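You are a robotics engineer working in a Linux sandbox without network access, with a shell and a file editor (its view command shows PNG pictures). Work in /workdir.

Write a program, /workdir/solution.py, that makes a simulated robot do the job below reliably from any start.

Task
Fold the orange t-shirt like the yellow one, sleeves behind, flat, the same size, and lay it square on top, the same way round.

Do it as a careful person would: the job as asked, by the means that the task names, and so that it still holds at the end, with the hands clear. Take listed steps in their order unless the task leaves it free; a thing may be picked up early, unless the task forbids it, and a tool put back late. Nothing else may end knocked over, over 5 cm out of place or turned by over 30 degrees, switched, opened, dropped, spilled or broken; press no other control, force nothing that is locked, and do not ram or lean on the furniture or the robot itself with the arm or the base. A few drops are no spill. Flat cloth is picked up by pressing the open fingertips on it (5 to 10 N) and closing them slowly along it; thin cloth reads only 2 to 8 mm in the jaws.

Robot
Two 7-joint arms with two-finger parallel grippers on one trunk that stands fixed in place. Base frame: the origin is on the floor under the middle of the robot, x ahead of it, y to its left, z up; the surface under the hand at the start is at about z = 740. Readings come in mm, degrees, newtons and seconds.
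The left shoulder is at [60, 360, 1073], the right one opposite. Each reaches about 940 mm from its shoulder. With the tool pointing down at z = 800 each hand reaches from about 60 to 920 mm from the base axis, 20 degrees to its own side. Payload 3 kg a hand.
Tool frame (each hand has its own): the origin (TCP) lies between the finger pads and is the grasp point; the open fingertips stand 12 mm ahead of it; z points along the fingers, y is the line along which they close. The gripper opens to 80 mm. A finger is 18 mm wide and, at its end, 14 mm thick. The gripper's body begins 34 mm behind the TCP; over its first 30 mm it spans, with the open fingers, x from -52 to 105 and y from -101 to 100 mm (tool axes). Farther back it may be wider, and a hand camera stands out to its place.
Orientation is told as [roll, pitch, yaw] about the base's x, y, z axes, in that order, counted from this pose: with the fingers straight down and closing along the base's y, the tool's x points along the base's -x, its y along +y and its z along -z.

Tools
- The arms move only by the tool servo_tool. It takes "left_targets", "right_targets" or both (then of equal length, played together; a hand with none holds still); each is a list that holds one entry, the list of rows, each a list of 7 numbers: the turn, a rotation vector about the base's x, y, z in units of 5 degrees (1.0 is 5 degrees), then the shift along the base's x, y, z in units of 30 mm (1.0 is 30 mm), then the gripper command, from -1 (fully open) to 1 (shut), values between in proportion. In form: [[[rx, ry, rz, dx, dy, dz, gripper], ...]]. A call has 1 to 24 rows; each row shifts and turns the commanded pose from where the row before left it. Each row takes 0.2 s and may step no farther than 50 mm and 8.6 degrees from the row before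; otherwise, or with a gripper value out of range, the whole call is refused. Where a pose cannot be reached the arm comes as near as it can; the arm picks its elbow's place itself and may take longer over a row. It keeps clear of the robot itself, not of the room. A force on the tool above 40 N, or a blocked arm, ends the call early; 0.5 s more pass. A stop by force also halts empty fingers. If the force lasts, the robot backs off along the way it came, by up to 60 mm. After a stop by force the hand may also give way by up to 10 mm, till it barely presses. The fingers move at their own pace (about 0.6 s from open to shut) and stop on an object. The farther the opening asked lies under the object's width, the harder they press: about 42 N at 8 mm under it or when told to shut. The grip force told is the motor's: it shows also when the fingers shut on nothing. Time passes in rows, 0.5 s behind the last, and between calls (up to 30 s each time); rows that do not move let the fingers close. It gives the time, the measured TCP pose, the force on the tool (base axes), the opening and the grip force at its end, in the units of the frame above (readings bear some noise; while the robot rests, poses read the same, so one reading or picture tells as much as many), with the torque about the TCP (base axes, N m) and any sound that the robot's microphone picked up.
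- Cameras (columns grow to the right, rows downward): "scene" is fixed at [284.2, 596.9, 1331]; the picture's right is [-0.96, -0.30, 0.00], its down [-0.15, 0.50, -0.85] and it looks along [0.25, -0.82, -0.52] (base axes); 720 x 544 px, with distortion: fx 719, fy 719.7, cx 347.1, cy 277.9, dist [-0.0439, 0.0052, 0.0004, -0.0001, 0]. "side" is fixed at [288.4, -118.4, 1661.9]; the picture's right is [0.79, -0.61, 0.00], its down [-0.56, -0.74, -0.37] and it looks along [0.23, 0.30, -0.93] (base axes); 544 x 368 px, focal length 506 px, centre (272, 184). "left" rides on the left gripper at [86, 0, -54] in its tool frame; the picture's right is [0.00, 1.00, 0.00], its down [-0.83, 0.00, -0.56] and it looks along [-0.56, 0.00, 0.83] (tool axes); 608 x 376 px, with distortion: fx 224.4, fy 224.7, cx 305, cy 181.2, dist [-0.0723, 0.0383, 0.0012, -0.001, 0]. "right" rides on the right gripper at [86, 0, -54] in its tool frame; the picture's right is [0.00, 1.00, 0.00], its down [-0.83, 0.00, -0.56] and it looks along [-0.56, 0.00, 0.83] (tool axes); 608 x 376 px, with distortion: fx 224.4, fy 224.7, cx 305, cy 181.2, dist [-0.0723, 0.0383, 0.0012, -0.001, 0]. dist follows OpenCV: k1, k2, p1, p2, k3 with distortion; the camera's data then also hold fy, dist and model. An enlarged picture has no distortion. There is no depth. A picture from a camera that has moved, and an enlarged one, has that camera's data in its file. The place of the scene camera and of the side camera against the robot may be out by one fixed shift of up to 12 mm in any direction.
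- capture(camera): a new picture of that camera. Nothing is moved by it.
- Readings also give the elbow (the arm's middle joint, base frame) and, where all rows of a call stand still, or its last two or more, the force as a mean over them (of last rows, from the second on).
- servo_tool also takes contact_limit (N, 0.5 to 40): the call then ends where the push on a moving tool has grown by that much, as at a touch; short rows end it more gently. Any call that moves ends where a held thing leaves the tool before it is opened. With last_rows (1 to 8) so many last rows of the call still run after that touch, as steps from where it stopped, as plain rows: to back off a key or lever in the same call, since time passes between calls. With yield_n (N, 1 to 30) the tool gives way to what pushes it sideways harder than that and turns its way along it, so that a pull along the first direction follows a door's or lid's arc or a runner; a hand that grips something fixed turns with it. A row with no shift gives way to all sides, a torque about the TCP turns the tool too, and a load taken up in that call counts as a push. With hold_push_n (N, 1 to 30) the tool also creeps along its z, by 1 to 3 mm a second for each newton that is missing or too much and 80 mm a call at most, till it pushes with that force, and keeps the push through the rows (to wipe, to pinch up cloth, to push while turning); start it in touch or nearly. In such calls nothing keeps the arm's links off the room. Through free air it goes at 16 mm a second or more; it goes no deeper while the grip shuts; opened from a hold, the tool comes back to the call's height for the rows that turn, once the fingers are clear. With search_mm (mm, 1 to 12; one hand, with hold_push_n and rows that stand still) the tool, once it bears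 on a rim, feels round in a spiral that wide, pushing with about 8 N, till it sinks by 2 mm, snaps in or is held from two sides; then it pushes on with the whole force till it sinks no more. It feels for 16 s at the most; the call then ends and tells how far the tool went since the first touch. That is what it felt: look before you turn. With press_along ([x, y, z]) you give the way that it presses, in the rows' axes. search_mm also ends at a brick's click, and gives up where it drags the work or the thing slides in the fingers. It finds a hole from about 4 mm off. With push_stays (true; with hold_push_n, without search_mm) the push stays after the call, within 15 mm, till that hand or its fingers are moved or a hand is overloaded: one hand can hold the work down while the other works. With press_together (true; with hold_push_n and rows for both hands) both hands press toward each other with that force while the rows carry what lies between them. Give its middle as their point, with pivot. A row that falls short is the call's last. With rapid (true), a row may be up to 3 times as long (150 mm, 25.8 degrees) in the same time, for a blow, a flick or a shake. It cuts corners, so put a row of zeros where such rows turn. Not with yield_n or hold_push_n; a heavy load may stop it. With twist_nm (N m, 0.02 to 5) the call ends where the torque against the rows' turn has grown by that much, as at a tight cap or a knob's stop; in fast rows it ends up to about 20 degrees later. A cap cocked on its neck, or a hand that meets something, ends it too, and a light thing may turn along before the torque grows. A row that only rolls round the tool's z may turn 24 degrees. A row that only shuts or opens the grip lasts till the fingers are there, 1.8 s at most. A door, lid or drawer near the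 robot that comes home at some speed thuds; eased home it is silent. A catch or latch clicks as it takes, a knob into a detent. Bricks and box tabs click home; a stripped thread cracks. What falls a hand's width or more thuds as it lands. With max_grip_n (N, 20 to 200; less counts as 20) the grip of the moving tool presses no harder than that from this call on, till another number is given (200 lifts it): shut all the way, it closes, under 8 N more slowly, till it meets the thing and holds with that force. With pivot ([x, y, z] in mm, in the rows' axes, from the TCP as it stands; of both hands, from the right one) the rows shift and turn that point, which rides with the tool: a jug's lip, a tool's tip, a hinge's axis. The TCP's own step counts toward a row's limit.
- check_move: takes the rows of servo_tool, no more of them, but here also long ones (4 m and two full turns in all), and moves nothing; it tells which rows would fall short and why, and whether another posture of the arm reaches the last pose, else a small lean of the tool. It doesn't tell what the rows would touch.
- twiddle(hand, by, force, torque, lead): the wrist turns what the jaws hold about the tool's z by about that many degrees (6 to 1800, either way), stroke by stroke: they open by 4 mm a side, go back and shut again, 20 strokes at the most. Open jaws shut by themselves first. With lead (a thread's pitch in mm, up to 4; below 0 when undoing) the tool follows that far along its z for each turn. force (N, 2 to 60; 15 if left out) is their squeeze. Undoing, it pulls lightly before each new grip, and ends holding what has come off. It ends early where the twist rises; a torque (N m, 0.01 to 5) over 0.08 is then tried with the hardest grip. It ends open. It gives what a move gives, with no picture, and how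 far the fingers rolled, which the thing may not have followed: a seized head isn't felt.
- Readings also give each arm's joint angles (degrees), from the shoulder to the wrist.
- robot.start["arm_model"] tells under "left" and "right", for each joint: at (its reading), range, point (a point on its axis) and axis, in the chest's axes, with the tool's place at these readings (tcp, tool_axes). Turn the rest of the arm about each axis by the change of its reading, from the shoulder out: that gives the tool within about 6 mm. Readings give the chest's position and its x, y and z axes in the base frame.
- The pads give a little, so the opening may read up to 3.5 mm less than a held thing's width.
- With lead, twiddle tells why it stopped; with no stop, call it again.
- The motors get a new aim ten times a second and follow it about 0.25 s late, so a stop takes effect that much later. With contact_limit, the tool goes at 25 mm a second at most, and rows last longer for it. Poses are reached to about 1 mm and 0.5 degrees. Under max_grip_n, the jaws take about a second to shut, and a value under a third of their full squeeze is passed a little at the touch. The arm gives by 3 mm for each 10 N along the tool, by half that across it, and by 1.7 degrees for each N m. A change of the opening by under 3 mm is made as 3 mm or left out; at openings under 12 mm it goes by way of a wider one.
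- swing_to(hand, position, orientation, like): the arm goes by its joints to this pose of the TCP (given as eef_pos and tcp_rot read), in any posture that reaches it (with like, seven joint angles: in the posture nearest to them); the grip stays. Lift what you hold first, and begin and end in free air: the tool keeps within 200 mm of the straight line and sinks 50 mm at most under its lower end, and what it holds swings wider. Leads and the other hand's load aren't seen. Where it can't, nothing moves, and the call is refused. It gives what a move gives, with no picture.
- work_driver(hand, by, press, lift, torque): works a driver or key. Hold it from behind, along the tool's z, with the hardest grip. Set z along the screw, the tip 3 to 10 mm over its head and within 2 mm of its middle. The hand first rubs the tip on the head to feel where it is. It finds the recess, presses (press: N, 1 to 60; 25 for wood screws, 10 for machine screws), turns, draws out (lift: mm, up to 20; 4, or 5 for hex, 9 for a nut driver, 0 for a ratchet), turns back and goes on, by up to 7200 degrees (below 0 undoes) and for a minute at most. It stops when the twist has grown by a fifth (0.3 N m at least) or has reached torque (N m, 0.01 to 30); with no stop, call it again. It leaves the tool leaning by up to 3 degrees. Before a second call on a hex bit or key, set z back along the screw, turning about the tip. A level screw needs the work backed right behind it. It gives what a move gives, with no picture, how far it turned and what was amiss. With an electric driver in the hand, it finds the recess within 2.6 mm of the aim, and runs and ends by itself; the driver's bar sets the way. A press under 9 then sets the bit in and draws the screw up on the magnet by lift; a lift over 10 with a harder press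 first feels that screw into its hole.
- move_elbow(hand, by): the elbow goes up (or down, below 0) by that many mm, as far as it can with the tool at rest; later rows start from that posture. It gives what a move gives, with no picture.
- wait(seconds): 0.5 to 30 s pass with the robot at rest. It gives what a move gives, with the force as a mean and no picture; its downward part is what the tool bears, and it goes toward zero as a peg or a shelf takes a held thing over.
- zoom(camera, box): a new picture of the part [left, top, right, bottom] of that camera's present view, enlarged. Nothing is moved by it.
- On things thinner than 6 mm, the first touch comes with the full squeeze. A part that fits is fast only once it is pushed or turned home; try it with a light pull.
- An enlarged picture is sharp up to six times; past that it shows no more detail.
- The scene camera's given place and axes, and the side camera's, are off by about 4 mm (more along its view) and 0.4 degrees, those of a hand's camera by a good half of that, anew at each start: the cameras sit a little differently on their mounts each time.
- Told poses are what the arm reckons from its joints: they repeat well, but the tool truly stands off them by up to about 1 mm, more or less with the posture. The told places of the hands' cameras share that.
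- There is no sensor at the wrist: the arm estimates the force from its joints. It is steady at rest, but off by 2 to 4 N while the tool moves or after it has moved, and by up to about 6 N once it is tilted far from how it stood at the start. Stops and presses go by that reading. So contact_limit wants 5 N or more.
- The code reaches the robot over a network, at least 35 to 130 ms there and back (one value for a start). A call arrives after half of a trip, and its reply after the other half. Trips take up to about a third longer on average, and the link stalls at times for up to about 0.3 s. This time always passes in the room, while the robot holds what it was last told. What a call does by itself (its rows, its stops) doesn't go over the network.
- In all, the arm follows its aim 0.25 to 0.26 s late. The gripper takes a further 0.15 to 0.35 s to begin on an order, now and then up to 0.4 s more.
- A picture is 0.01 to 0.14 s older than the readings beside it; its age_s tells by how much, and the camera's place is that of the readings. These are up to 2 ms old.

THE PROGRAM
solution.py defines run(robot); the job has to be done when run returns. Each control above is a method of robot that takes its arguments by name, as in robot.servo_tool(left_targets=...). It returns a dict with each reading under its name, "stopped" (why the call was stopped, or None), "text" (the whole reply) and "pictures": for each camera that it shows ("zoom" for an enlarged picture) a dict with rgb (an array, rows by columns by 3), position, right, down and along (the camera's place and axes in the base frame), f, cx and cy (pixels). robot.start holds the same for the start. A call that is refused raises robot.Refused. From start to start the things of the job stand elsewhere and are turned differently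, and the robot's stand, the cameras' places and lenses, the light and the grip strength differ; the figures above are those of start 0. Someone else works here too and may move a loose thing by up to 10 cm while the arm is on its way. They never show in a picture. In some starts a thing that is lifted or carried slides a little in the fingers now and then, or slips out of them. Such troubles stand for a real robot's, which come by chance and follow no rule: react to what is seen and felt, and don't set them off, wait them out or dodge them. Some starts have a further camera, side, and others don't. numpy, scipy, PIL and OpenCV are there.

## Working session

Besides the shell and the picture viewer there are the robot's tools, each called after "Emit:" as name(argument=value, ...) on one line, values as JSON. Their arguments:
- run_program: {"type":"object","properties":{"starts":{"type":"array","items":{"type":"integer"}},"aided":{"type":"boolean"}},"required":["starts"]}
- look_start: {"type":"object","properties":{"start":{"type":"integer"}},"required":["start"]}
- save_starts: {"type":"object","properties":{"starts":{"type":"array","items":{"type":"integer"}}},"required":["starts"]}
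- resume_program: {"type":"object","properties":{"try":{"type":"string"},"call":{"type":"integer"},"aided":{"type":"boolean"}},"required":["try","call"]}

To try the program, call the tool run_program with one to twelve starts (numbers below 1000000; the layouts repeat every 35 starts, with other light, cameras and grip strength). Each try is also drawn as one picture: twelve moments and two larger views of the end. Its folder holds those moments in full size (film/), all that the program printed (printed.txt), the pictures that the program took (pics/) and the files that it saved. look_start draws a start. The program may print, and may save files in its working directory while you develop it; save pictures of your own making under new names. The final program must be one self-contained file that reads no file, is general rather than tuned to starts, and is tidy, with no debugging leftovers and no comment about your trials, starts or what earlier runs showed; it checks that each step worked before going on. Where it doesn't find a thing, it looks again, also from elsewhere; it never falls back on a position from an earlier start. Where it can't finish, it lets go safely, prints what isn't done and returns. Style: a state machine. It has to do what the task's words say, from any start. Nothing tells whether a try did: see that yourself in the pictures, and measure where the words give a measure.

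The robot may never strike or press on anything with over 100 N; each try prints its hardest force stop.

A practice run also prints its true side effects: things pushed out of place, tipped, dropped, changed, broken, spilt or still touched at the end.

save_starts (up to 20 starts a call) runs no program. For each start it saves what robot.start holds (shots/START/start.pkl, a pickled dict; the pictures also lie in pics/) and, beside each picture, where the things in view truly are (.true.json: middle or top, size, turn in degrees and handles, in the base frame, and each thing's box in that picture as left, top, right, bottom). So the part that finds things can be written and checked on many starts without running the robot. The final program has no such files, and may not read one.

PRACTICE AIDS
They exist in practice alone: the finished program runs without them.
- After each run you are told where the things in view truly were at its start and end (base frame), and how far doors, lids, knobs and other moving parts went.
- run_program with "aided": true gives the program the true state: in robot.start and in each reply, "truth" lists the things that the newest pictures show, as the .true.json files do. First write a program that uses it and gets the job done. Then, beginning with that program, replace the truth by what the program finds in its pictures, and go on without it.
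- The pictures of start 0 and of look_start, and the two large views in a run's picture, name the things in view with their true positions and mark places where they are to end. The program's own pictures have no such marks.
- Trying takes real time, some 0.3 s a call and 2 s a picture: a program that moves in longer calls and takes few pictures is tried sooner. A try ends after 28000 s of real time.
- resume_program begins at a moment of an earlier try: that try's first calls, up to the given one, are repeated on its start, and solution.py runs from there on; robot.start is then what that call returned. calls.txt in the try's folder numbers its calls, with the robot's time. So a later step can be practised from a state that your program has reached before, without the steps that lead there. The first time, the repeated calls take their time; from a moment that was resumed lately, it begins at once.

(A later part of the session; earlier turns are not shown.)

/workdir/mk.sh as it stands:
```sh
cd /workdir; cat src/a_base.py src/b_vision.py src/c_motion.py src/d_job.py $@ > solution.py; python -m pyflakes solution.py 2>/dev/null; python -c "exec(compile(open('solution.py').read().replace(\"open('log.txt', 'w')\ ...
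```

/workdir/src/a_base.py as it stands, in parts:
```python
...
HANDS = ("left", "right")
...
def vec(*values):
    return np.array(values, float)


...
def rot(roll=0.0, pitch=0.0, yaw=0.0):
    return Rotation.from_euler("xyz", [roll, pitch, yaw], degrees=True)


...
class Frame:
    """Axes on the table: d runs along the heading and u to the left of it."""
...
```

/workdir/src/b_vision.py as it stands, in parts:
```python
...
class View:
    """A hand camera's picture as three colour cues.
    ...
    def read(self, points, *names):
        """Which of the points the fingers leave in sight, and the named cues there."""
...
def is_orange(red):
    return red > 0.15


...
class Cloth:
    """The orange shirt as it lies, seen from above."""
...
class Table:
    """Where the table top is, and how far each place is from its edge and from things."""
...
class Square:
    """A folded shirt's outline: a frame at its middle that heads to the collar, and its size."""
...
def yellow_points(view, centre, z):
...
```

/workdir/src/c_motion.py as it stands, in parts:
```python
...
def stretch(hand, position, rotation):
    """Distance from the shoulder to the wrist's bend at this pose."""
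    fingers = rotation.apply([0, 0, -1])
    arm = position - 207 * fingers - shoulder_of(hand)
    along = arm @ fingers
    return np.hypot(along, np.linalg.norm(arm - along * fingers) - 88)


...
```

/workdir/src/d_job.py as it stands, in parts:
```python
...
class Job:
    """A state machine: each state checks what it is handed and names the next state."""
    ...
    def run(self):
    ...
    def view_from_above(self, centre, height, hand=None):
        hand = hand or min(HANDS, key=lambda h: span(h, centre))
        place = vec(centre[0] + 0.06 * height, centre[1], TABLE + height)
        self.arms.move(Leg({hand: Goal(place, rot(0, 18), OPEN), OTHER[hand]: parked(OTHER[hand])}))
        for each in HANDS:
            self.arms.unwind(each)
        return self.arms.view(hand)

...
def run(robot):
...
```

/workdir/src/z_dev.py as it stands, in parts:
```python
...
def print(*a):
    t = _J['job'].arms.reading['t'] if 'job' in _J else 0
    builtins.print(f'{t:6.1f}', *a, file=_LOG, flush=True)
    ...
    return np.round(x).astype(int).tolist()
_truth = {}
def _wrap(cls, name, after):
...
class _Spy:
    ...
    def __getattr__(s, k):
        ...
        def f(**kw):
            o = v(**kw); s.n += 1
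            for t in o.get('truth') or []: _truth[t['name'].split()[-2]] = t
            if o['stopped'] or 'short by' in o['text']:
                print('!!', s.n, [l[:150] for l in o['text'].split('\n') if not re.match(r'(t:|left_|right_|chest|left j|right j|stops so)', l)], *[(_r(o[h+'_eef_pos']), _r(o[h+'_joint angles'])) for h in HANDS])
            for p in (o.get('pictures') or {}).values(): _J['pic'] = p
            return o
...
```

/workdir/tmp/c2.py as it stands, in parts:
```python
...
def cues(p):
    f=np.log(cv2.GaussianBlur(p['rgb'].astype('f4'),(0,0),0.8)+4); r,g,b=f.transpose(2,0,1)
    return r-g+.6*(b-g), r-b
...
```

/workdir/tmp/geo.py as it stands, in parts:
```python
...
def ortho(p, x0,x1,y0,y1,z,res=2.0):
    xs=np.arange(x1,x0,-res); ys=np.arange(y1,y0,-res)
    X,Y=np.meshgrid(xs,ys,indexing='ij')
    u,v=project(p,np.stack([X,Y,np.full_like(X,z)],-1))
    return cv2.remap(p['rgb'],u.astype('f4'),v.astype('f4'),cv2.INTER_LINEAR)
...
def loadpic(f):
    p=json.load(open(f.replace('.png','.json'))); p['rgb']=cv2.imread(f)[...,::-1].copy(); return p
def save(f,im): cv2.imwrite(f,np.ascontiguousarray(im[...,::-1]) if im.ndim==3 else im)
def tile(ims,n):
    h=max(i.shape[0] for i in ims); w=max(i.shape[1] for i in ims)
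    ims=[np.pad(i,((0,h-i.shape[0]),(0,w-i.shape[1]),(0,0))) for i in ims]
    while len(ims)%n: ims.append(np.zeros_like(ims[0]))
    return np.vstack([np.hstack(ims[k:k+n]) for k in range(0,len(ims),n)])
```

View /workdir/tmp/a.png

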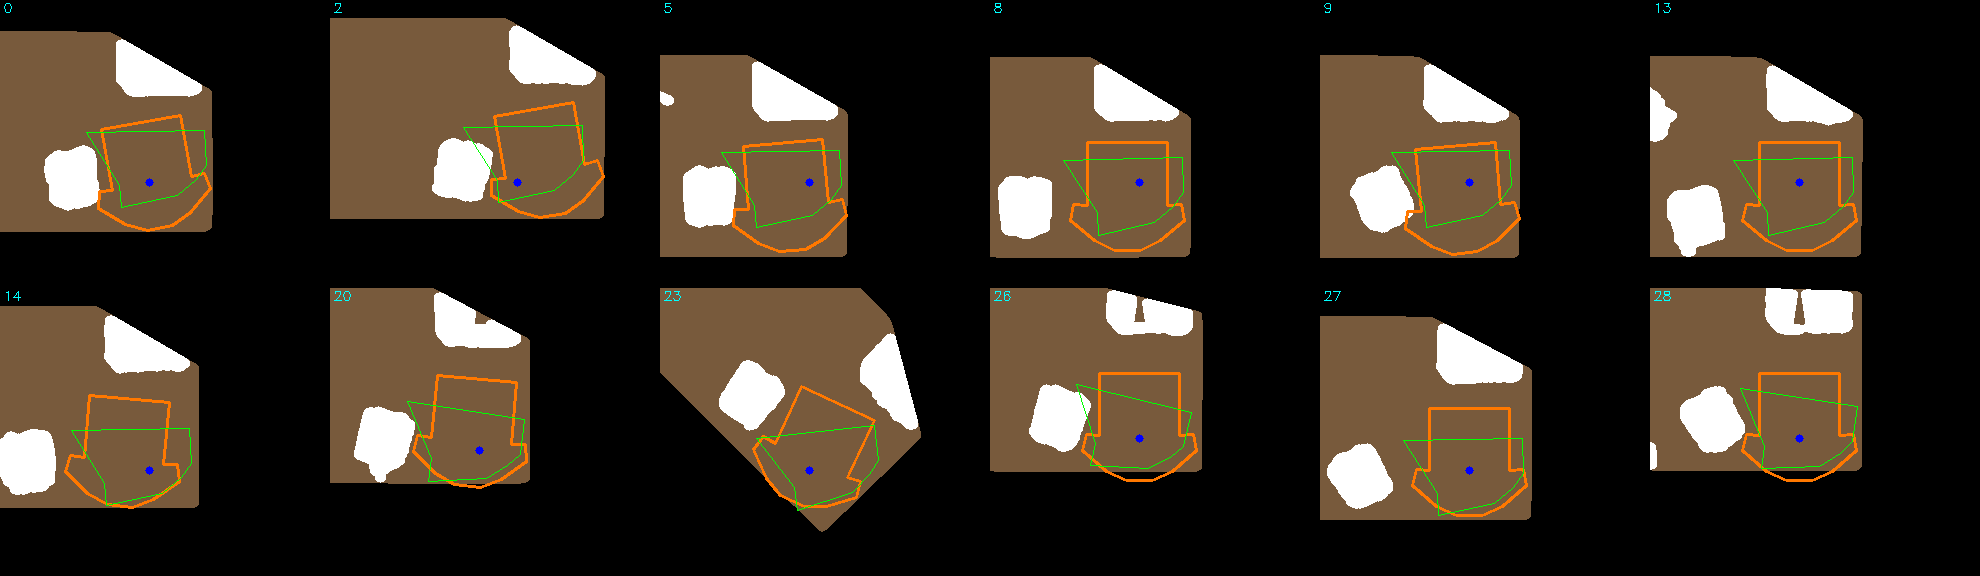

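```bash
cd /workdir; cat > tmp/mock.py <<'E'
import sys,os,pickle,glob; sys.path.insert(0,'/workdir/tmp')
from geo import loadpic
src=''.join(open(f'/workdir/src/{n}.py').read() for n in ('a_base','b_vision','c_motion','d_job'))
exec(src)
class Fake:
    class Refused(Exception): pass
    def __init__(s):
        s.p={'left':vec(573,216,1075),'right':vec(596,-248,1000)}; s.R={h:rot() for h in HANDS}; s.w={h:80 for h in HANDS}; s.t=0; s.start=s.rd()
    def rd(s):
        o={'t':s.t,'stopped':None,'text':''}
        for h in HANDS: o.update({h+'_eef_pos':s.p[h].tolist(),h+'_tcp_rot':s.R[h].as_euler('xyz',degrees=True).tolist(),h+'_width':max(s.w[h],4),h+'_ft_force':[0,0,9 if s.p[h][2]<830 else 0],h+'_joint angles':[0,10,0,100,0,60,0]})
        return o
    def servo_tool(s,**k):
        for h in HANDS:
            for r in k.get(h+'_targets',[[]])[0]:
                assert np.linalg.norm(r[3:6])*30<=50 and np.linalg.norm(r[:3])*5<=8.6 and -1<=r[6]<=1,r
                s.p[h]=s.p[h]+vec(*r[3:6])*30; s.R[h]=Rotation.from_rotvec(vec(*r[:3])*5,degrees=True)*s.R[h]; s.w[h]=40*(1-r[6])
                if stretch(h,s.p[h],s.R[h])>712: print('   far',h,s.p[h].round(),round(stretch(h,s.p[h],s.R[h])))
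        s.t+=.5+.2*max(len(v[0]) for n,v in k.items() if 'targets' in n); return s.rd()
    def swing_to(s,**k): return s.rd()
    def wait(s,**k): return s.rd()
    def capture(s,camera): return {'pictures':{camera:S['heap']}}
S=pickle.load(open('/workdir/runs/015_start2/survey.pkl','rb'))
L={t:p[-1] for r in ('011_start249','014_start249') for t,p,_ in pickle.load(open(f'/workdir/runs/{r}/looks.pkl','rb'))}
seq=[S['heap']]+[L[k] for k in ('D','F1','side1','side2','packet','placed','placed','placed')]
TB=Table([View(p) for p in pickle.load(open('/workdir/runs/015_start14/survey.pkl','rb'))['s']]); TB.inland+=160
def survey(s): s.table=TB; s.shirt_at=vec(560,-75)
def look(s,z=746,height=440):
    s.view_from_above(s.shirt_at,height); p=seq.pop(0); return Cloth(View(p),p['position'],z)
def mp(s):
    s.pile=Square(yellow_points(View(S['pile']),(566,64),775)); s.pile.frame=Frame((559,317),8); s.pile_top=782
Job.survey,Job.look,Job.measure_pile=survey,look,mp
Cloth.still_at=lambda *a:True
Job.pile_in_place=lambda *a:True
hp=[View(loadpic(f)) for f in sorted(glob.glob('/workdir/runs/011_start249/pics/*left.png'))[1:3]]
print(lowest_tip(hp,vec(520,-120,1389)))
lowest_tip=lambda v,top:top+(30,10,-460)
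folding_place=lambda t:Frame((400,-75),0)
r=Fake(); run(r); print(r.t)
E
python tmp/mock.py
```

```text
[ 556.21153846 -112.02403846  936.        ]
state: begin
state: pick_up
state: take_corner
state: lay_out
state: draw_flat
state: check_flat
state: fold_sides
state: turn_over
state: carry
state: check_pile
packet: [-1. -7.] 3.9 197 207
The orange t-shirt lies folded on the pile.
114.00000000000004
```

```bash
cd /workdir; python - <<'E'
s=open('src/z_dev.py').read()
s=s.replace("            for t in o.get('truth')","            if o.get('t', 0) > _CAP: raise TimeoutError('cap')\n            for t in o.get('truth')").replace("_truth = {}","_truth = {}; _CAP = 260")
open('src/z_dev.py','w').write(s)
E
sh mk.sh src/z_dev.py
```

```text
(no output)
```

Emit:
run_program(starts=[420,422,425,428,429,433,434,440,443,446,447,448], aided=true)

```text
start 420: the program ran to its end; ended at 261 s after 237 calls; force stops 0; side effects: none; picture: runs/016_start420/film.png
truly, at the start (base frame, mm): orange t-shirt middle [540.0, 55.0, 768.0], its own corners (two of the hem, then the upper outer ends) [[545.0, 98.0, 742.0], [528.0, 29.0, 741.0], [608.0, 72.0, 751.0], [575.0, 125.0, 741.0]], the middle of its top edge [578.0, 108.0, 754.0], 19% lying open; folded yellow t-shirt middle [542.0, 304.0, 771.0], turned -78.0 degrees; folded green t-shirt middle [555.0, 305.0, 750.0], turned -81.0 degrees
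truly, at the end (base frame, mm): orange t-shirt middle [740.0, -6.0, 756.0], its own corners (two of the hem, then the upper outer ends) [[702.0, 172.0, 752.0], [799.0, 194.0, 744.0], [672.0, -11.0, 741.0], [662.0, -37.0, 754.0]], the middle of its top edge [719.0, -211.0, 742.0], 44% lying open; folded yellow t-shirt middle [542.0, 304.0, 771.0], turned -78.0 degrees; folded green t-shirt middle [555.0, 305.0, 750.0], turned -81.0 degrees; washing basket middle [995.0, -55.0, 780.0], turned -90.0 degrees

start 422: the program ran to its end; ended at 263 s after 206 calls; force stops 0; side effects: none; picture: runs/016_start422/film.png
truly, at the start (base frame, mm): orange t-shirt middle [580.0, -239.0, 768.0], its own corners (two of the hem, then the upper outer ends) [[594.0, -198.0, 742.0], [563.0, -261.0, 741.0], [649.0, -236.0, 751.0], [629.0, -177.0, 741.0]], the middle of its top edge [628.0, -195.0, 754.0], 19% lying open; folded yellow t-shirt middle [566.0, 64.0, 771.0], turned -100.0 degrees; folded green t-shirt middle [575.0, 50.0, 750.0], turned -103.0 degrees
truly, at the end (base frame, mm): orange t-shirt middle [796.0, 340.0, 761.0], its own corners (two of the hem, then the upper outer ends) [[785.0, 385.0, 742.0], [764.0, 284.0, 744.0], [766.0, 332.0, 741.0], [790.0, 452.0, 741.0]], the middle of its top edge [852.0, 336.0, 742.0], 27% lying open

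start 425: the program ran to its end; ended at 178 s after 119 calls; force stops 4, the hardest at 48 N; side effects: none; picture: runs/016_start425/film.png
truly, at the start (base frame, mm): orange t-shirt middle [394.0, 129.0, 768.0], its own corners (two of the hem, then the upper outer ends) [[395.0, 172.0, 742.0], [385.0, 103.0, 741.0], [460.0, 153.0, 751.0], [422.0, 203.0, 741.0]], the middle of its top edge [427.0, 186.0, 754.0], 19% lying open; folded yellow t-shirt middle [467.0, 397.0, 771.0], turned -90.0 degrees; folded green t-shirt middle [478.0, 389.0, 750.0], turned -92.0 degrees
truly, at the end (base frame, mm): orange t-shirt middle [679.0, 92.0, 750.0], its own corners (two of the hem, then the upper outer ends) [[778.0, 313.0, 751.0], [559.0, 266.0, 753.0], [500.0, -18.0, 753.0], [774.0, 120.0, 770.0]], the middle of its top edge [698.0, -116.0, 765.0], 59% lying open; washing basket middle [901.0, 52.0, 780.0], turned -92.0 degrees; folded yellow t-shirt middle [467.0, 397.0, 771.0], turned -90.0 degrees; folded green t-shirt middle [478.0, 389.0, 750.0], turned -92.0 degrees

start 428: the program ran to its end; ended at 261 s after 158 calls; force stops 0; side effects: none; picture: runs/016_start428/film.png
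truly, at the start (base frame, mm): orange t-shirt middle [485.0, 56.0, 768.0], its own corners (two of the hem, then the upper outer ends) [[480.0, 99.0, 742.0], [480.0, 28.0, 741.0], [547.0, 88.0, 751.0], [503.0, 133.0, 741.0]], the middle of its top edge [510.0, 116.0, 754.0], 20% lying open; folded yellow t-shirt middle [429.0, 457.0, 771.0], turned -89.0 degrees; folded green t-shirt middle [440.0, 449.0, 750.0], turned -91.0 degrees
truly, at the end (base frame, mm): orange t-shirt middle [418.0, 59.0, 747.0], its own corners (two of the hem, then the upper outer ends) [[646.0, 215.0, 753.0], [599.0, -79.0, 742.0], [290.0, -153.0, 749.0], [320.0, 287.0, 743.0]], the middle of its top edge [286.0, 45.0, 742.0], 82% lying open; folded yellow t-shirt middle [429.0, 457.0, 771.0], turned -89.0 degrees; folded green t-shirt middle [440.0, 449.0, 750.0], turned -91.0 degrees

start 429: the program ran to its end; ended at 162 s after 114 calls; force stops 4, the hardest at 40 N; side effects: none; picture: runs/016_start429/film.png
truly, at the start (base frame, mm): orange t-shirt middle [369.0, 9.0, 768.0], its own corners (two of the hem, then the upper outer ends) [[375.0, 52.0, 742.0], [356.0, -16.0, 741.0], [437.0, 24.0, 751.0], [406.0, 79.0, 741.0]], the middle of its top edge [408.0, 61.0, 754.0], 19% lying open; folded yellow t-shirt middle [457.0, 344.0, 771.0], turned -63.0 degrees; folded green t-shirt middle [469.0, 339.0, 750.0], turned -66.0 degrees
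truly, at the end (base frame, mm): orange t-shirt middle [613.0, 41.0, 762.0], its own corners (two of the hem, then the upper outer ends) [[623.0, 145.0, 749.0], [721.0, 89.0, 771.0], [506.0, 124.0, 741.0], [667.0, 15.0, 741.0]], the middle of its top edge [523.0, 54.0, 741.0], 27% lying open; washing basket middle [895.0, -5.0, 780.0], turned -90.0 degrees; folded yellow t-shirt middle [457.0, 344.0, 771.0], turned -63.0 degrees; folded green t-shirt middle [469.0, 339.0, 750.0], turned -66.0 degrees

start 433: the program ran to its end; ended at 261 s after 156 calls; force stops 0; side effects: none; picture: runs/016_start433/film.png
truly, at the start (base frame, mm): orange t-shirt middle [434.0, 33.0, 768.0], its own corners (two of the hem, then the upper outer ends) [[452.0, 72.0, 742.0], [415.0, 12.0, 741.0], [503.0, 29.0, 751.0], [489.0, 90.0, 741.0]], the middle of its top edge [486.0, 72.0, 754.0], 19% lying open; folded yellow t-shirt middle [380.0, 409.0, 771.0], turned -76.0 degrees; folded green t-shirt middle [393.0, 410.0, 750.0], turned -78.0 degrees; washing basket middle [895.0, -55.0, 780.0], turned -90.0 degrees
truly, at the end (base frame, mm): orange t-shirt middle [562.0, 25.0, 746.0], its own corners (two of the hem, then the upper outer ends) [[366.0, 189.0, 742.0], [373.0, -123.0, 746.0], [641.0, -215.0, 744.0], [647.0, 258.0, 741.0]], the middle of its top edge [545.0, 24.0, 747.0], 70% lying open

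start 434: the program ran to its end; ended at 262 s after 185 calls; force stops 0; side effects: child tee is still touched; picture: runs/016_start434/film.png
truly, at the start (base frame, mm): orange t-shirt middle [516.0, 67.0, 768.0], its own corners (two of the hem, then the upper outer ends) [[536.0, 106.0, 742.0], [497.0, 47.0, 741.0], [586.0, 61.0, 751.0], [573.0, 122.0, 741.0]], the middle of its top edge [570.0, 105.0, 754.0], 19% lying open; folded yellow t-shirt middle [560.0, 478.0, 771.0], turned -81.0 degrees; folded green t-shirt middle [573.0, 478.0, 750.0], turned -83.0 degrees
truly, at the end (base frame, mm): orange t-shirt middle [520.0, 23.0, 1183.0], its own corners (two of the hem, then the upper outer ends) [[529.0, -16.0, 956.0], [564.0, -54.0, 1129.0], [525.0, -46.0, 1396.0], [488.0, 56.0, 981.0]], the middle of its top edge [549.0, 23.0, 1218.0], 11% lying open; folded yellow t-shirt middle [560.0, 478.0, 771.0], turned -81.0 degrees; folded green t-shirt middle [573.0, 478.0, 750.0], turned -83.0 degrees

start 440: the program ran to its end; ended at 261 s after 177 calls; force stops 0; side effects: child tee is still touched; picture: runs/016_start440/film.png
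truly, at the start (base frame, mm): orange t-shirt middle [641.0, 45.0, 768.0], its own corners (two of the hem, then the upper outer ends) [[639.0, 88.0, 742.0], [634.0, 18.0, 741.0], [705.0, 73.0, 751.0], [664.0, 120.0, 741.0]], the middle of its top edge [670.0, 104.0, 754.0], 20% lying open; folded yellow t-shirt middle [650.0, 381.0, 771.0], turned -106.0 degrees; folded green t-shirt middle [657.0, 371.0, 750.0], turned -108.0 degrees
truly, at the end (base frame, mm): orange t-shirt middle [601.0, 21.0, 1154.0], its own corners (two of the hem, then the upper outer ends) [[588.0, 7.0, 917.0], [641.0, -50.0, 1092.0], [610.0, 72.0, 1393.0], [628.0, 40.0, 953.0]], the middle of its top edge [601.0, 97.0, 1191.0], 9% lying open; folded yellow t-shirt middle [650.0, 381.0, 771.0], turned -106.0 degrees; folded green t-shirt middle [657.0, 371.0, 750.0], turned -108.0 degrees

start 443: the program ran to its end; ended at 208 s after 201 calls; force stops 0; side effects: none; picture: runs/016_start443/film.png
truly, at the start (base frame, mm): orange t-shirt middle [611.0, 26.0, 768.0], its own corners (two of the hem, then the upper outer ends) [[649.0, 45.0, 742.0], [583.0, 22.0, 741.0], [662.0, -21.0, 751.0], [689.0, 35.0, 741.0]], the middle of its top edge [676.0, 23.0, 754.0], 20% lying open; washing basket middle [877.0, -389.0, 780.0], turned -135.0 degrees; folded yellow t-shirt middle [819.0, 236.0, 771.0], turned -126.0 degrees; folded green t-shirt middle [829.0, 226.0, 750.0], turned -128.0 degrees
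truly, at the end (base frame, mm): orange t-shirt middle [611.0, 26.0, 768.0], its own corners (two of the hem, then the upper outer ends) [[649.0, 45.0, 742.0], [583.0, 22.0, 741.0], [662.0, -21.0, 751.0], [689.0, 35.0, 741.0]], the middle of its top edge [676.0, 23.0, 754.0], 20% lying open

start 446: the program ran to its end; ended at 260 s after 201 calls; force stops 0; side effects: child tee on the floor; picture: runs/016_start446/film.png
truly, at the start (base frame, mm): orange t-shirt middle [681.0, -41.0, 768.0], its own corners (two of the hem, then the upper outer ends) [[679.0, 2.0, 742.0], [674.0, -68.0, 741.0], [745.0, -13.0, 751.0], [704.0, 34.0, 741.0]], the middle of its top edge [710.0, 18.0, 754.0], 19% lying open; folded yellow t-shirt middle [735.0, 319.0, 771.0], turned -107.0 degrees; folded green t-shirt middle [742.0, 309.0, 750.0], turned -110.0 degrees
truly, at the end (base frame, mm): orange t-shirt middle [484.0, -282.0, 23.0], its own corners (two of the hem, then the upper outer ends) [[513.0, -161.0, 2.0], [590.0, -389.0, 2.0], [540.0, -216.0, 2.0], [436.0, -172.0, 8.0]], the middle of its top edge [507.0, -268.0, 15.0], 22% lying open

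start 447: the program ran to its end; ended at 212 s after 121 calls; force stops 0; side effects: none; picture: runs/016_start447/film.png
truly, at the start (base frame, mm): orange t-shirt middle [470.0, -13.0, 768.0], its own corners (two of the hem, then the upper outer ends) [[472.0, 30.0, 742.0], [461.0, -39.0, 741.0], [536.0, 10.0, 751.0], [499.0, 61.0, 741.0]], the middle of its top edge [504.0, 43.0, 754.0], 19% lying open; folded yellow t-shirt middle [497.0, 427.0, 771.0], turned -59.0 degrees; folded green t-shirt middle [509.0, 423.0, 750.0], turned -61.0 degrees
truly, at the end (base frame, mm): orange t-shirt middle [487.0, 425.0, 801.0], its own corners (two of the hem, then the upper outer ends) [[515.0, 487.0, 783.0], [546.0, 442.0, 785.0], [503.0, 493.0, 810.0], [465.0, 475.0, 805.0]], the middle of its top edge [569.0, 476.0, 784.0], 24% lying open; folded yellow t-shirt middle [497.0, 427.0, 771.0], turned -59.0 degrees; folded green t-shirt middle [509.0, 423.0, 750.0], turned -61.0 degrees

start 448: the program ran to its end; ended at 260 s after 174 calls; force stops 0; side effects: none; picture: runs/016_start448/film.png
truly, at the start (base frame, mm): orange t-shirt middle [659.0, -3.0, 768.0], its own corners (two of the hem, then the upper outer ends) [[655.0, 40.0, 742.0], [652.0, -31.0, 741.0], [721.0, 27.0, 751.0], [679.0, 73.0, 741.0]], the middle of its top edge [685.0, 56.0, 754.0], 19% lying open; folded yellow t-shirt middle [725.0, 339.0, 771.0], turned -58.0 degrees; folded green t-shirt middle [737.0, 334.0, 750.0], turned -61.0 degrees
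truly, at the end (base frame, mm): orange t-shirt middle [816.0, -40.0, 751.0], its own corners (two of the hem, then the upper outer ends) [[910.0, 226.0, 743.0], [702.0, 60.0, 752.0], [859.0, -246.0, 751.0], [693.0, -16.0, 745.0]], the middle of its top edge [861.0, -201.0, 754.0], 39% lying open; folded yellow t-shirt middle [725.0, 339.0, 771.0], turned -58.0 degrees; folded green t-shirt middle [737.0, 334.0, 750.0], turned -61.0 degrees
```

```bash
cd /workdir; cat > tmp/lg.py <<'E'
import sys,glob,re
for d in sorted(glob.glob(f'/workdir/runs/{sys.argv[1]}*')):
    out=[]
    for l in open(d+'/log.txt'):
        m=re.match(r'\s*([\d.]+) (state|trouble|!!|end|Not|The)(.*)',l)
        if m:
            if m[2]=='state': out.append(m[3][2:].strip().replace('take_corner','corner').replace('check_','c_').replace('draw_flat','draw').replace('fold_sides','sides'))
            elif m[2]=='trouble': out.append('<'+m[3][2:45]+'>')
            elif m[2]=='!!': out.append('!')
            else: out.append(m[1]+' '+m[2]+m[3][:70])
        elif 'Error' in l: out.append(l.strip()[:80])
    print(d.split('start')[1],f"L{int(d.split('start')[1])%35}:",' '.join(out))
E
python tmp/lg.py 016; cut -c1-170 runs/016_start447/log.txt
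```

```text
420 L0: begin pick_up corner ! ! ! ! ! lay_out corner ! ! ! ! ! lay_out corner ! ! ! ! ! lay_out draw <the shirt is not in sight> draw <the shirt is not in sight> draw <the shirt is not in sight> draw <the shirt is not in sight> draw <the shirt is not in sight> pick_up if o.get('t', 0) > _CAP: raise TimeoutError('cap') TimeoutError: cap 256.9 end real 1554
422 L2: begin pick_up corner lay_out corner ! ! ! ! ! ! ! ! ! ! ! ! ! <a place is out of reach> ! ! ! ! ! ! ! ! ! ! ! ! ! <a place is out of reach> pick_up ! ! ! ! corner lay_out corner ! ! ! ! ! ! ! ! ! ! ! ! ! <a place is out of reach> ! ! ! ! ! ! ! ! ! ! ! ! ! <a place is out of reach> pick_up ! ! ! ! ! ! ! ! ! corner ! ! lay_out corner ! ! ! ! ! ! ! ! ! ! ! ! ! <a place is out of reach> ! ! ! ! ! ! ! ! ! ! ! ! ! <a place is out of reach> pick_up <the shirt is not where it was> pick_up if o.get('t', 0) > _CAP: raise TimeoutError('cap') TimeoutError: cap 260.0 end real 2682
425 L5: begin pick_up corner ! ! ! ! ! lay_out corner ! ! ! ! ! lay_out corner ! ! ! ! ! lay_out draw pick_up ! <stopped in row 3 (right hand): the force on> pick_up ! <stopped in row 2 (left hand): the force on > pick_up ! <stopped in row 3 (right hand): the force on> pick_up ! <stopped in row 2 (right hand): the force on> 177.6 Not done: the orange t-shirt is not folded on the pile; pick_up failed 5  177.6 end real 1370
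428 L8: begin pick_up corner ! ! ! ! ! lay_out corner ! ! ! ! ! lay_out corner ! ! ! ! ! lay_out corner ! ! ! ! ! <no hanging shirt in sight> pick_up corner ! ! ! ! ! lay_out corner ! ! ! ! ! lay_out corner ! ! ! ! ! lay_out draw ! ! ! ! ! ! ! ! ! ! ! if o.get('t', 0) > _CAP: raise TimeoutError('cap') TimeoutError: cap 259.8 end real 2595
429 L9: begin pick_up corner ! ! ! ! ! lay_out corner ! ! ! ! ! ! ! <the hanging tip was missed> pick_up ! <stopped in row 3 (right hand): the force on> pick_up ! <stopped in row 3 (right hand): the force on> pick_up ! <stopped in row 3 (right hand): the force on> pick_up ! <stopped in row 3 (right hand): the force on> 161.7 Not done: the orange t-shirt is not folded on the pile; pick_up failed 5  161.7 end real 1517
433 L13: begin pick_up corner ! ! ! ! ! lay_out draw <the shirt is not where it was> draw <the shirt is not where it was> draw <the shirt is not where it was> draw <the shirt is not where it was> draw <the shirt is not where it was> pick_up corner ! ! ! ! ! lay_out corner ! ! ! ! ! lay_out corner ! ! ! ! ! lay_out draw pick_up if o.get('t', 0) > _CAP: raise TimeoutError('cap') TimeoutError: cap 256.9 end real 1882
434 L14: begin pick_up corner ! ! ! ! ! lay_out corner ! ! ! ! ! lay_out draw pick_up corner ! ! ! ! ! lay_out draw pick_up corner ! ! ! ! ! lay_out draw pick_up corner ! ! ! ! ! lay_out corner ! ! ! ! ! lay_out corner ! ! ! ! if o.get('t', 0) > _CAP: raise TimeoutError('cap') TimeoutError: cap 260.0 end real 2426
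440 L20: begin pick_up corner lay_out draw pick_up corner ! ! ! ! ! ! ! ! ! ! ! ! ! <a place is out of reach> ! ! ! ! ! ! ! ! ! ! ! ! ! <a place is out of reach> pick_up corner lay_out draw pick_up corner lay_out corner lay_out corner if o.get('t', 0) > _CAP: raise TimeoutError('cap') TimeoutError: cap 256.5 end real 2339
443 L23: begin <the pile is not in sight> begin <the pile is not in sight> begin <the pile is not in sight> begin <the pile is not in sight> begin <the pile is not in sight> 208.0 Not done: the orange t-shirt is not folded on the pile; begin failed 5 ti 208.0 end real 388
446 L26: begin pick_up corner lay_out corner lay_out corner lay_out draw pick_up corner ! ! ! ! ! lay_out draw pick_up corner ! ! ! ! ! <no hanging shirt in sight> pick_up <the shirt is not in sight> pick_up if o.get('t', 0) > _CAP: raise TimeoutError('cap') TimeoutError: cap 256.9 end real 2228
447 L27: begin pick_up corner ! ! ! ! ! lay_out draw c_flat sides turn_over <there is no cloth in the fingers> turn_over carry c_pile 211.8 The orange t-shirt lies folded on the pile. 211.8 end real 2036
448 L28: begin pick_up corner lay_out draw pick_up corner lay_out corner lay_out corner lay_out corner lay_out corner lay_out draw ! <a place is out of reach> draw ! ! <a place is out of reach> draw ! ! <a place is out of reach> draw ! ! <a place is out of reach> draw ! ! <a place is out of reach> pick_up ! if o.get('t', 0) > _CAP: raise TimeoutError('cap') TimeoutError: cap 259.4 end real 2373
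   0.0 state: begin
  11.1   pile [492, 427] 31.3 [189, 223, 771] [497.0, 427.0, 771.0] -59.0
  11.1 state: pick_up
  14.8   look pick_up call 15 area 27796 up  top 814.0
  14.8   yoke [448, -152] 38 1 8.7
  24.9   pinch call 19 r[541, 22, 758] F9.8 w6.5
  26.3 state: take_corner
  26.3 !! 21 ['left hand out of reach, approached as far as the arm can: row 12 (row 12: joint 4 at its end (1 is at the shoulder); short by 27.0 mm and 6.0 degrees)'] ([
  29.6 !! 22 ['left hand out of reach, approached as far as the arm can: row 1 (row 1: joint 4 at its end (1 is at the shoulder); short by 24.0 mm and 5.0 degrees)'] ([39
  30.4 !! 23 ['left hand out of reach, approached as far as the arm can: row 1 (row 1: joint 4 at its end (1 is at the shoulder); short by 23.0 mm and 5.0 degrees)'] ([39
  31.2 !! 24 ['left hand out of reach, approached as far as the arm can: row 1 (row 1: joint 4 at its end (1 is at the shoulder); short by 22.0 mm and 5.0 degrees)'] ([38
  34.7 !! 27 ['left hand out of reach, approached as far as the arm can: row 7 (row 7: joint 4 at its end (1 is at the shoulder); short by 12.0 mm and 3.0 degrees)'] ([38
  39.6   tip [577, -29, 949] len 441 [572.0, -22.0, 936.0] [936, 1097, 1381, 1151]
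  44.9 state: lay_out
  52.2 state: draw_flat
  60.8   look draw_flat call 42 area 90600   top 790.0
  60.8   yoke [421, -111] 36 1 2.2
  70.2   pinch call 48 l[389, 45, 754] F11.1 w3.0 r[562, -190, 756] F7.5 w3.0
  80.0 state: check_flat
  83.5   look check_flat call 53 area 136180   top 766.0
  83.5   body [314, 16] 0.6 [ 2.2  7.2 11.3] collar 7.2 plan [340, 10] 0.0
  83.5 state: fold_sides
  96.3   pinch call 59 r[477, -190, 757] F7.8 w6.7
 112.7   pinch call 64 l[426, 232, 754] F14.7 w2.9
 119.3   look fold_sides call 67 area 72784   top 778.0
 126.4   pinch call 72 r[633, -96, 755] F9.5 w2.8
 136.3   pinch call 77 l[676, 150, 755] F7.5 w2.2
 141.6   look fold_sides call 80 area 72172   top 774.0
 141.6 state: turn_over
 151.7 trouble: there is no cloth in the fingers
 155.8 state: turn_over
 159.6   look turn_over call 91 area 70956   top 770.0
 169.3   pinch call 98 l[356, 85, 758] F7.9 w1.8 r[361, -63, 758] F9.4 w3.8
 175.0 state: carry
 179.2   pile [493, 426] 32.6 [189, 225, 769] [497.0, 427.0, 771.0] -59.0
 182.9   look carry call 105 area 36532 up  top 781.0
 182.9   packet [178, 220] 0.93 -0.0
 195.5   pinch call 114 l[546, 98, 759] F10.4 w8.0 r[546, -52, 760] F11.2 w8.5
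 207.4 state: check_pile
 211.8   look check_pile call 121 area 24480   top 829.0
 211.8   packet [195, 202] 0.62 31.8
 211.8 packet: [5. 2.] -0.8 195 202
 211.8 The orange t-shirt lies folded on the pile.
 211.8 end real 2036
```

```bash
cd /workdir; cat > tmp/lk.py <<'E'
import sys; sys.path.insert(0,'/workdir/tmp')
from geo import *
# lk.py RUN tags ncols res radius [max per run] [starts]
run=sys.argv[1]; tags=sys.argv[2].split(','); n=int(sys.argv[3]); res=float(sys.argv[4]); R=float(sys.argv[5]); sl=eval('slice('+sys.argv[6]+')') if len(sys.argv)>6 else slice(None)
only=eval(sys.argv[7]) if len(sys.argv)>7 else None
ims=[]
for d in sorted(glob.glob(f'/workdir/runs/{run}_start*'),key=lambda s:int(s.split('start')[1])):
    s=int(d.split('start')[1])
    if only and s not in only: continue
    try: L=pickle.load(open(d+'/looks.pkl','rb'))
    except Exception: continue
    for tag,p,T,c,pile in [l for l in L if tags==['all'] or l[0] in tags][sl]:
        z=795 if tag in('check_pile','adjust') else 748
        if z>790: c=pile[0]
        o=ortho(p,c[0]-R,c[0]+R,c[1]-R,c[1]+R,z,res); o=np.uint8(np.clip(o*(150/max(60,np.percentile(o[...,0],60))),0,255))
        if z>790:
            a=np.radians(pile[1]); dd=np.array([np.cos(a),np.sin(a)]); uu=np.array([-dd[1],dd[0]])
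            q=np.array([uu*i*pile[2]/2+dd*j*pile[3]/2 for i,j in ((1,1),(1,-1),(-1,-1),(-1,1))]); cv2.polylines(o,[((R-q[:,::-1])/res).astype('i4')],True,(0,0,255))
        cv2.putText(o,f'{s} {tag[:7]} {T.get("top_z","")}',(3,12),0,.42,(0,255,255)); ims.append(o)
save('/workdir/tmp/a.png',tile(ims,n))
E
for s in 420 422 425 428 429 433 434 440 446 448; do echo $s; grep -E " tip|pinch| pile" runs/016_start$s/log.txt | head -5 | cut -c8-130; done; python tmp/lk.py 016 pick_up,draw_flat 10 3.4 320 1,6
```

```text
420
  pile [537, 306] 12.9 [189, 222, 777] [542.0, 304.0, 771.0] -78.0
  pinch call 19 r[611, 82, 757] F10.3 w6.8
  tip [532, -22, 1006] len 384 [571.0, -26.0, 943.0] [943, 1106, 1382, 1160]
  tip [506, -82, 1084] len 306 [555.0, -85.0, 973.0] [1324, 1231, 973, 1142]
  tip [561, 34, 940] len 450 [538.0, 46.0, 978.0] [1003, 978, 1110, 1189]
422
  pile [565, 68] -10.2 [185, 219, 782] [566.0, 64.0, 771.0] -100.0
  pinch call 20 r[656, -231, 756] F12.0 w7.0
  tip [496, -160, 1100] len 291 [570.0, -206.0, 951.0] [951, 1110, 1384, 1164]
  pinch call 75 r[669, -209, 760] F13.0 w7.0
  tip [510, -122, 1082] len 309 [461.0, -221.0, 1075.0] [1125, 1269, 1181, 1075]
425
  pile [470, 399] 0.0 [190, 222, 772] [467.0, 397.0, 771.0] -90.0
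  pinch call 19 r[469, 168, 757] F7.4 w5.1
  tip [512, -111, 964] len 426 [575.0, -4.0, 933.0] [933, 1094, 1377, 954]
  tip [537, -96, 1124] len 267 [515.0, 6.0, 881.0] [1036, 881, 921, 1363]
  tip [502, 7, 901] len 489 [537.0, 30.0, 906.0] [906, 931, 1165, 1105]
428
  pile [428, 457] 1.3 [186, 219, 776] [429.0, 457.0, 771.0] -89.0
  pinch call 20 r[553, 99, 756] F8.6 w7.6
  tip [530, 15, 1027] len 363 [559.0, -34.0, 944.0] [944, 1104, 1386, 1163]
  tip [507, -100, 991] len 399 [469.0, -50.0, 1000.0] [1287, 1252, 1000, 1018]
  tip [536, -55, 1105] len 285 [526.0, 66.0, 907.0] [907, 1047, 1333, 975]
429
  pile [452, 343] 27.7 [187, 220, 778] [457.0, 344.0, 771.0] -63.0
  pinch call 19 r[441, 32, 757] F8.0 w6.8
  tip [524, -15, 1048] len 342 [574.0, -54.0, 950.0] [950, 1114, 1384, 1167]
  tip [491, -123, 1063] len 327 [578.0, -32.0, 1016.0] [1272, 1319, 1016, 1208]
  tip [494, -116, 1057] len 333 [578.0, -30.0, 1017.0] [1272, 1319, 1017, 1208]
433
  pile [378, 406] 15.5 [190, 223, 780] [380.0, 409.0, 771.0] -76.0
  pinch call 20 r[517, 38, 756] F6.0 w6.8
  tip [552, 26, 946] len 444 [562.0, 15.0, 930.0] [930, 1093, 1378, 954]
  pinch call 106 l[331, 88, 754] F9.7 w4.6
  tip [487, -49, 967] len 423 [576.0, 42.0, 902.0] [1053, 902, 938, 1379]
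434
  pile [557, 480] 9.9 [186, 219, 781] [560.0, 478.0, 771.0] -81.0
  pinch call 19 r[596, 72, 757] F7.5 w5.2
  tip [502, -117, 965] len 426 [575.0, -22.0, 939.0] [939, 1100, 1380, 965]
  tip [464, -41, 910] len 480 [546.0, 25.0, 882.0] [1039, 882, 916, 1367]
  pinch call 70 r[735, -146, 756] F8.1 w5.2
440
  pile [645, 384] -15.4 [190, 225, 780] [650.0, 381.0, 771.0] -106.0
  pinch call 19 r[709, 88, 757] F4.8 w6.4
  tip [655, -5, 937] len 453 [655.0, -4.0, 935.0] [935, 1095, 1377, 958]
  pinch call 58 l[508, 183, 755] F10.4 w4.1
  pinch call 99 r[629, 223, 756] F5.7 w3.9
446
  pile [735, 319] -16.7 [189, 224, 770] [735.0, 319.0, 771.0] -107.0
  pinch call 20 r[753, 0, 756] F7.4 w6.1
  tip [656, 28, 1006] len 384 [704.0, 19.0, 933.0] [933, 1095, 1381, 953]
  tip [652, -98, 998] len 393 [682.0, -103.0, 996.0] [1326, 1227, 996, 1061]
  tip [638, 37, 944] len 447 [569.0, 27.0, 895.0] [895, 1056, 1368, 918]
448
  pile [729, 338] 31.9 [188, 222, 770] [725.0, 339.0, 771.0] -58.0
  pinch call 20 r[728, 40, 756] F8.2 w7.6
  tip [690, 17, 943] len 447 [693.0, 20.0, 933.0] [933, 1096, 1380, 954]
  pinch call 69 l[832, 98, 758] F7.0 w4.6
  tip [623, -46, 1018] len 372 [649.0, -15.0, 1021.0] [1279, 1212, 1021, 1069]
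```

View /workdir/tmp/a.png

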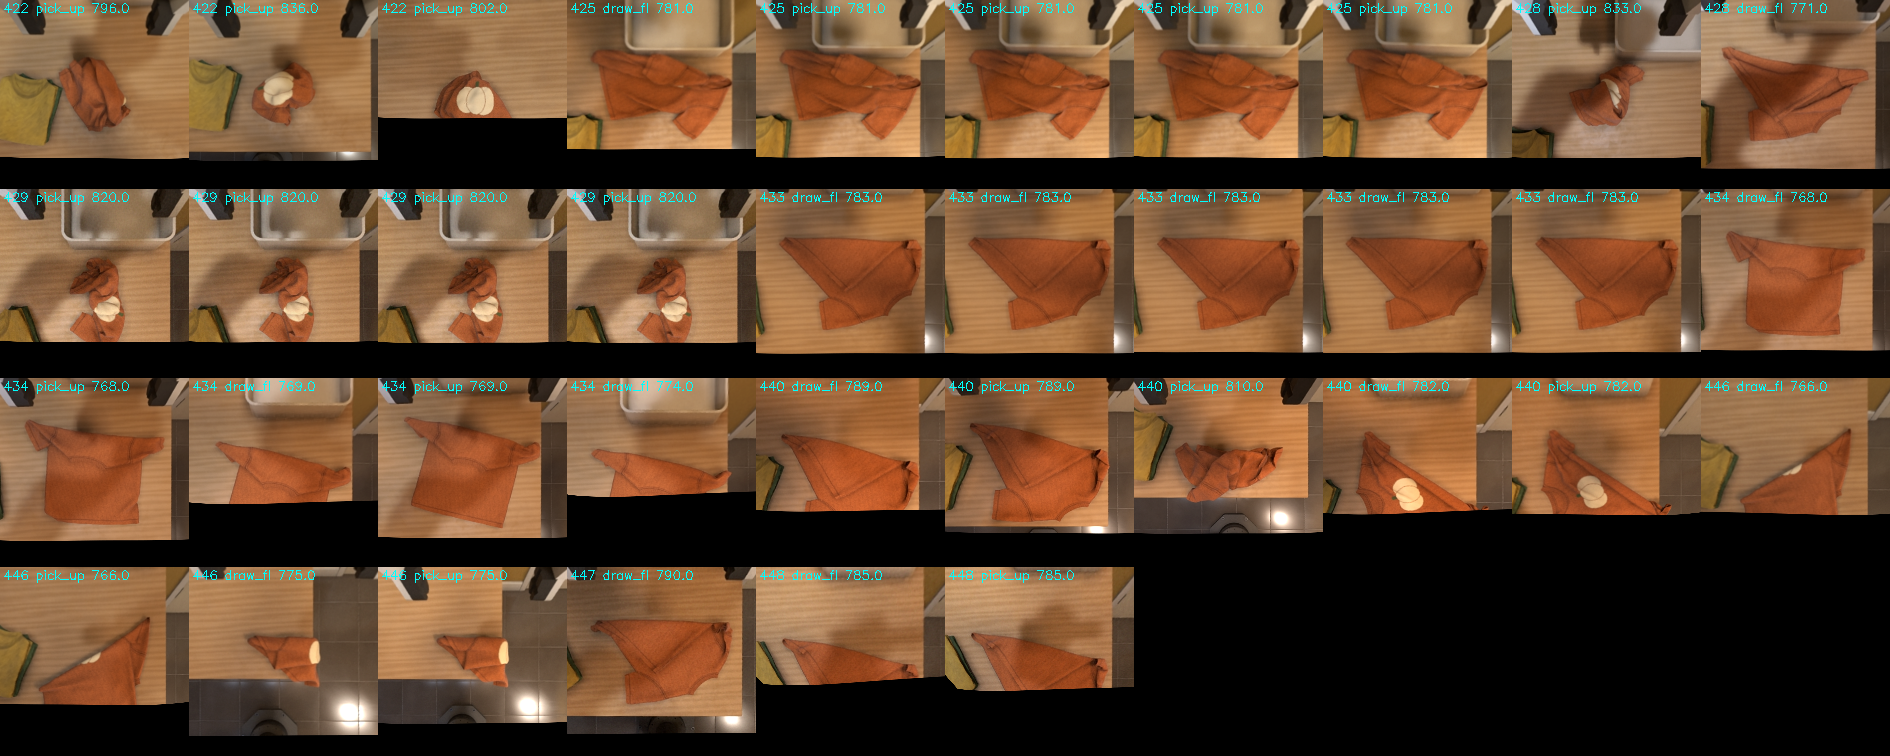

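```bash
cd /workdir; cat > tmp/h2.py <<'E'
import sys; sys.path.insert(0,'/workdir/tmp')
from geo import tile,save,glob,loadpic,pickle
exec(''.join(open(f'src/{n}.py').read() for n in ('a_base','b_vision')))
ims=[]
for s in (420,422,428,429,446,440):
    fs=sorted(glob.glob(f'runs/016_start{s}/pics/*left.png')); ps=[loadpic(f) for f in fs[:12]]
    n0=View(ps[1]).neutral
    ps=[p for p in ps if p['along'][2]>-.3][:3]
    for p in ps:
        v=View(p,n0); m=is_orange(v.cues['red'])&(v.cues['warm']>.95); im=p['rgb'].copy()
        cv2.drawContours(im,cv2.findContours(np.uint8(m),cv2.RETR_LIST,cv2.CHAIN_APPROX_NONE)[0],-1,(0,255,255))
        im=im[::-1,::-1][:290,150:458].copy(); cv2.putText(im,f'{s} {n0:.2f} {View(p).neutral:.2f}',(3,12),0,.45,(255,255,255)); ims.append(im)
save('tmp/a.png',tile(ims,6))
E
python tmp/h2.py
```

```text
(no output)
```

View /workdir/tmp/a.png

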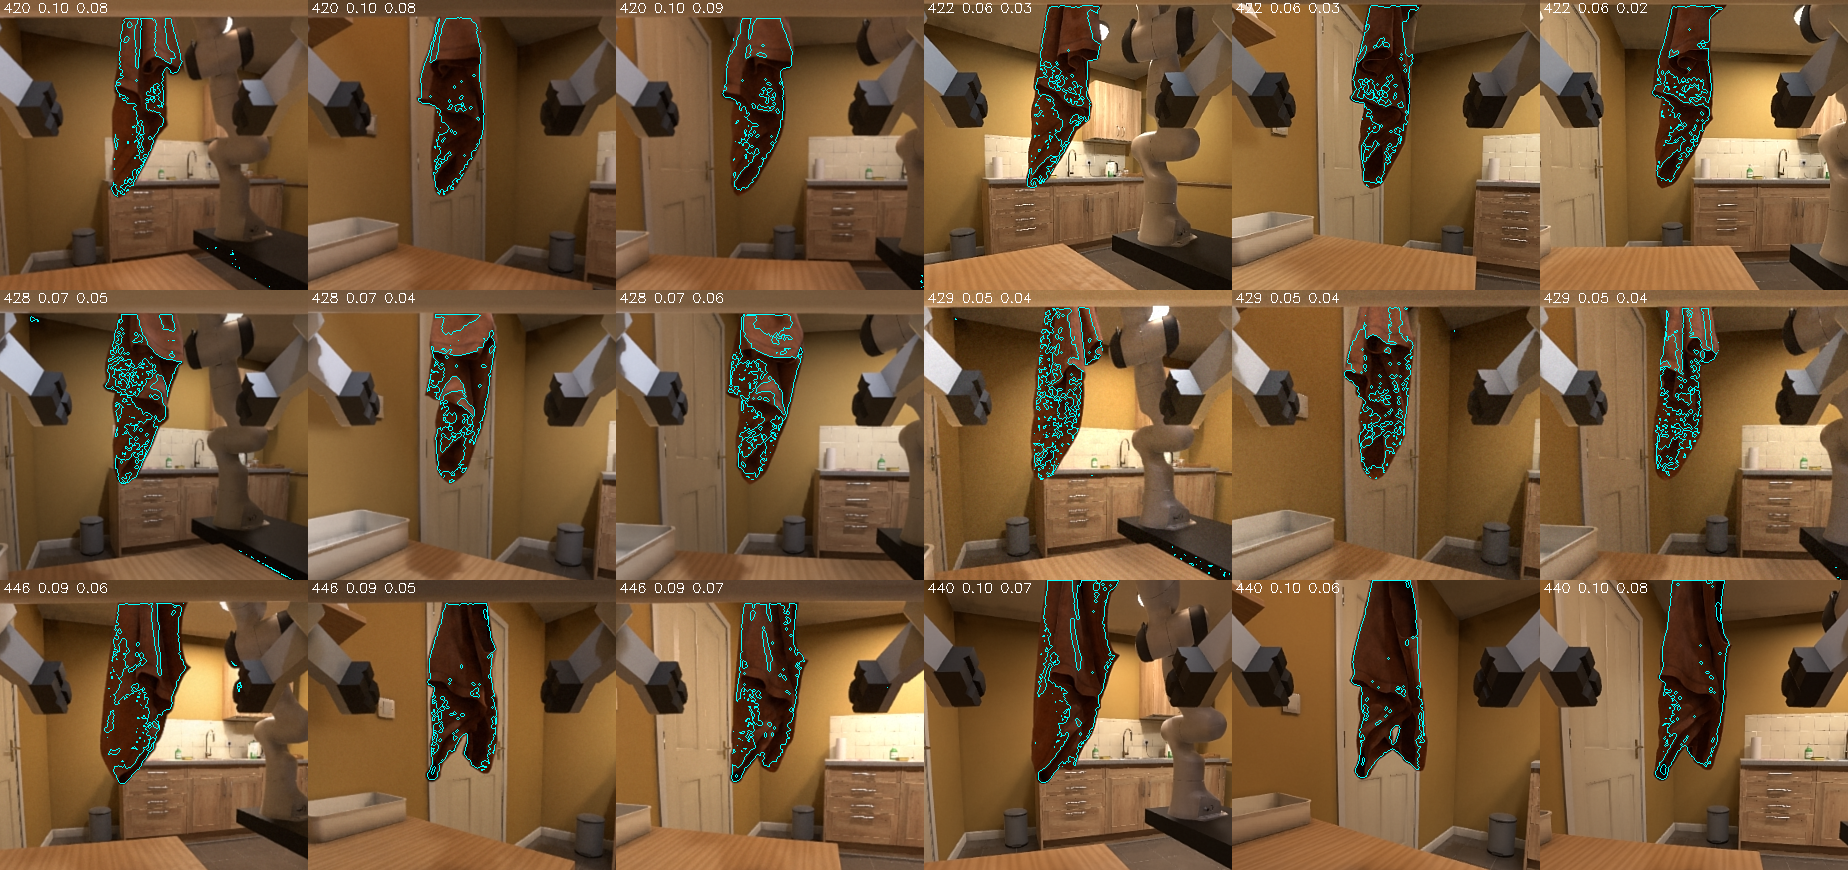

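```bash
cd /workdir; cat > tmp/h3.py <<'E'
import sys; sys.path.insert(0,'/workdir/tmp')
from geo import tile,save,glob,loadpic,pickle,np,cv2
ims=[]
for s,h in ((420,'left'),(428,'left'),(429,'left'),(446,'left'),(420,'right'),(428,'right'),(429,'right'),(425,'right'),(434,'right')):
    ps=[loadpic(f) for f in sorted(glob.glob(f'runs/016_start{s}/pics/*{h}.png'))[:14]]
    p=[p for p in ps if p['along'][2]>-.3][2]
    r,g,b=cv2.GaussianBlur(np.float32(p['rgb']),(0,0),1.2).transpose(2,0,1)
    c=lambda im:im[::-1,::-1][:290,200:408].copy()
    j=lambda x:cv2.applyColorMap(np.uint8(np.clip(x*255,0,255)),cv2.COLORMAP_JET)[...,::-1]
    ims+=[c(p['rgb']),c(j(np.log((r+3)/(g+3)))),c(j(np.log((r+3)/(b+3))/2))]
save('tmp/a.png',tile(ims,9))
E
python tmp/h3.py
```

```text
(no output)
```

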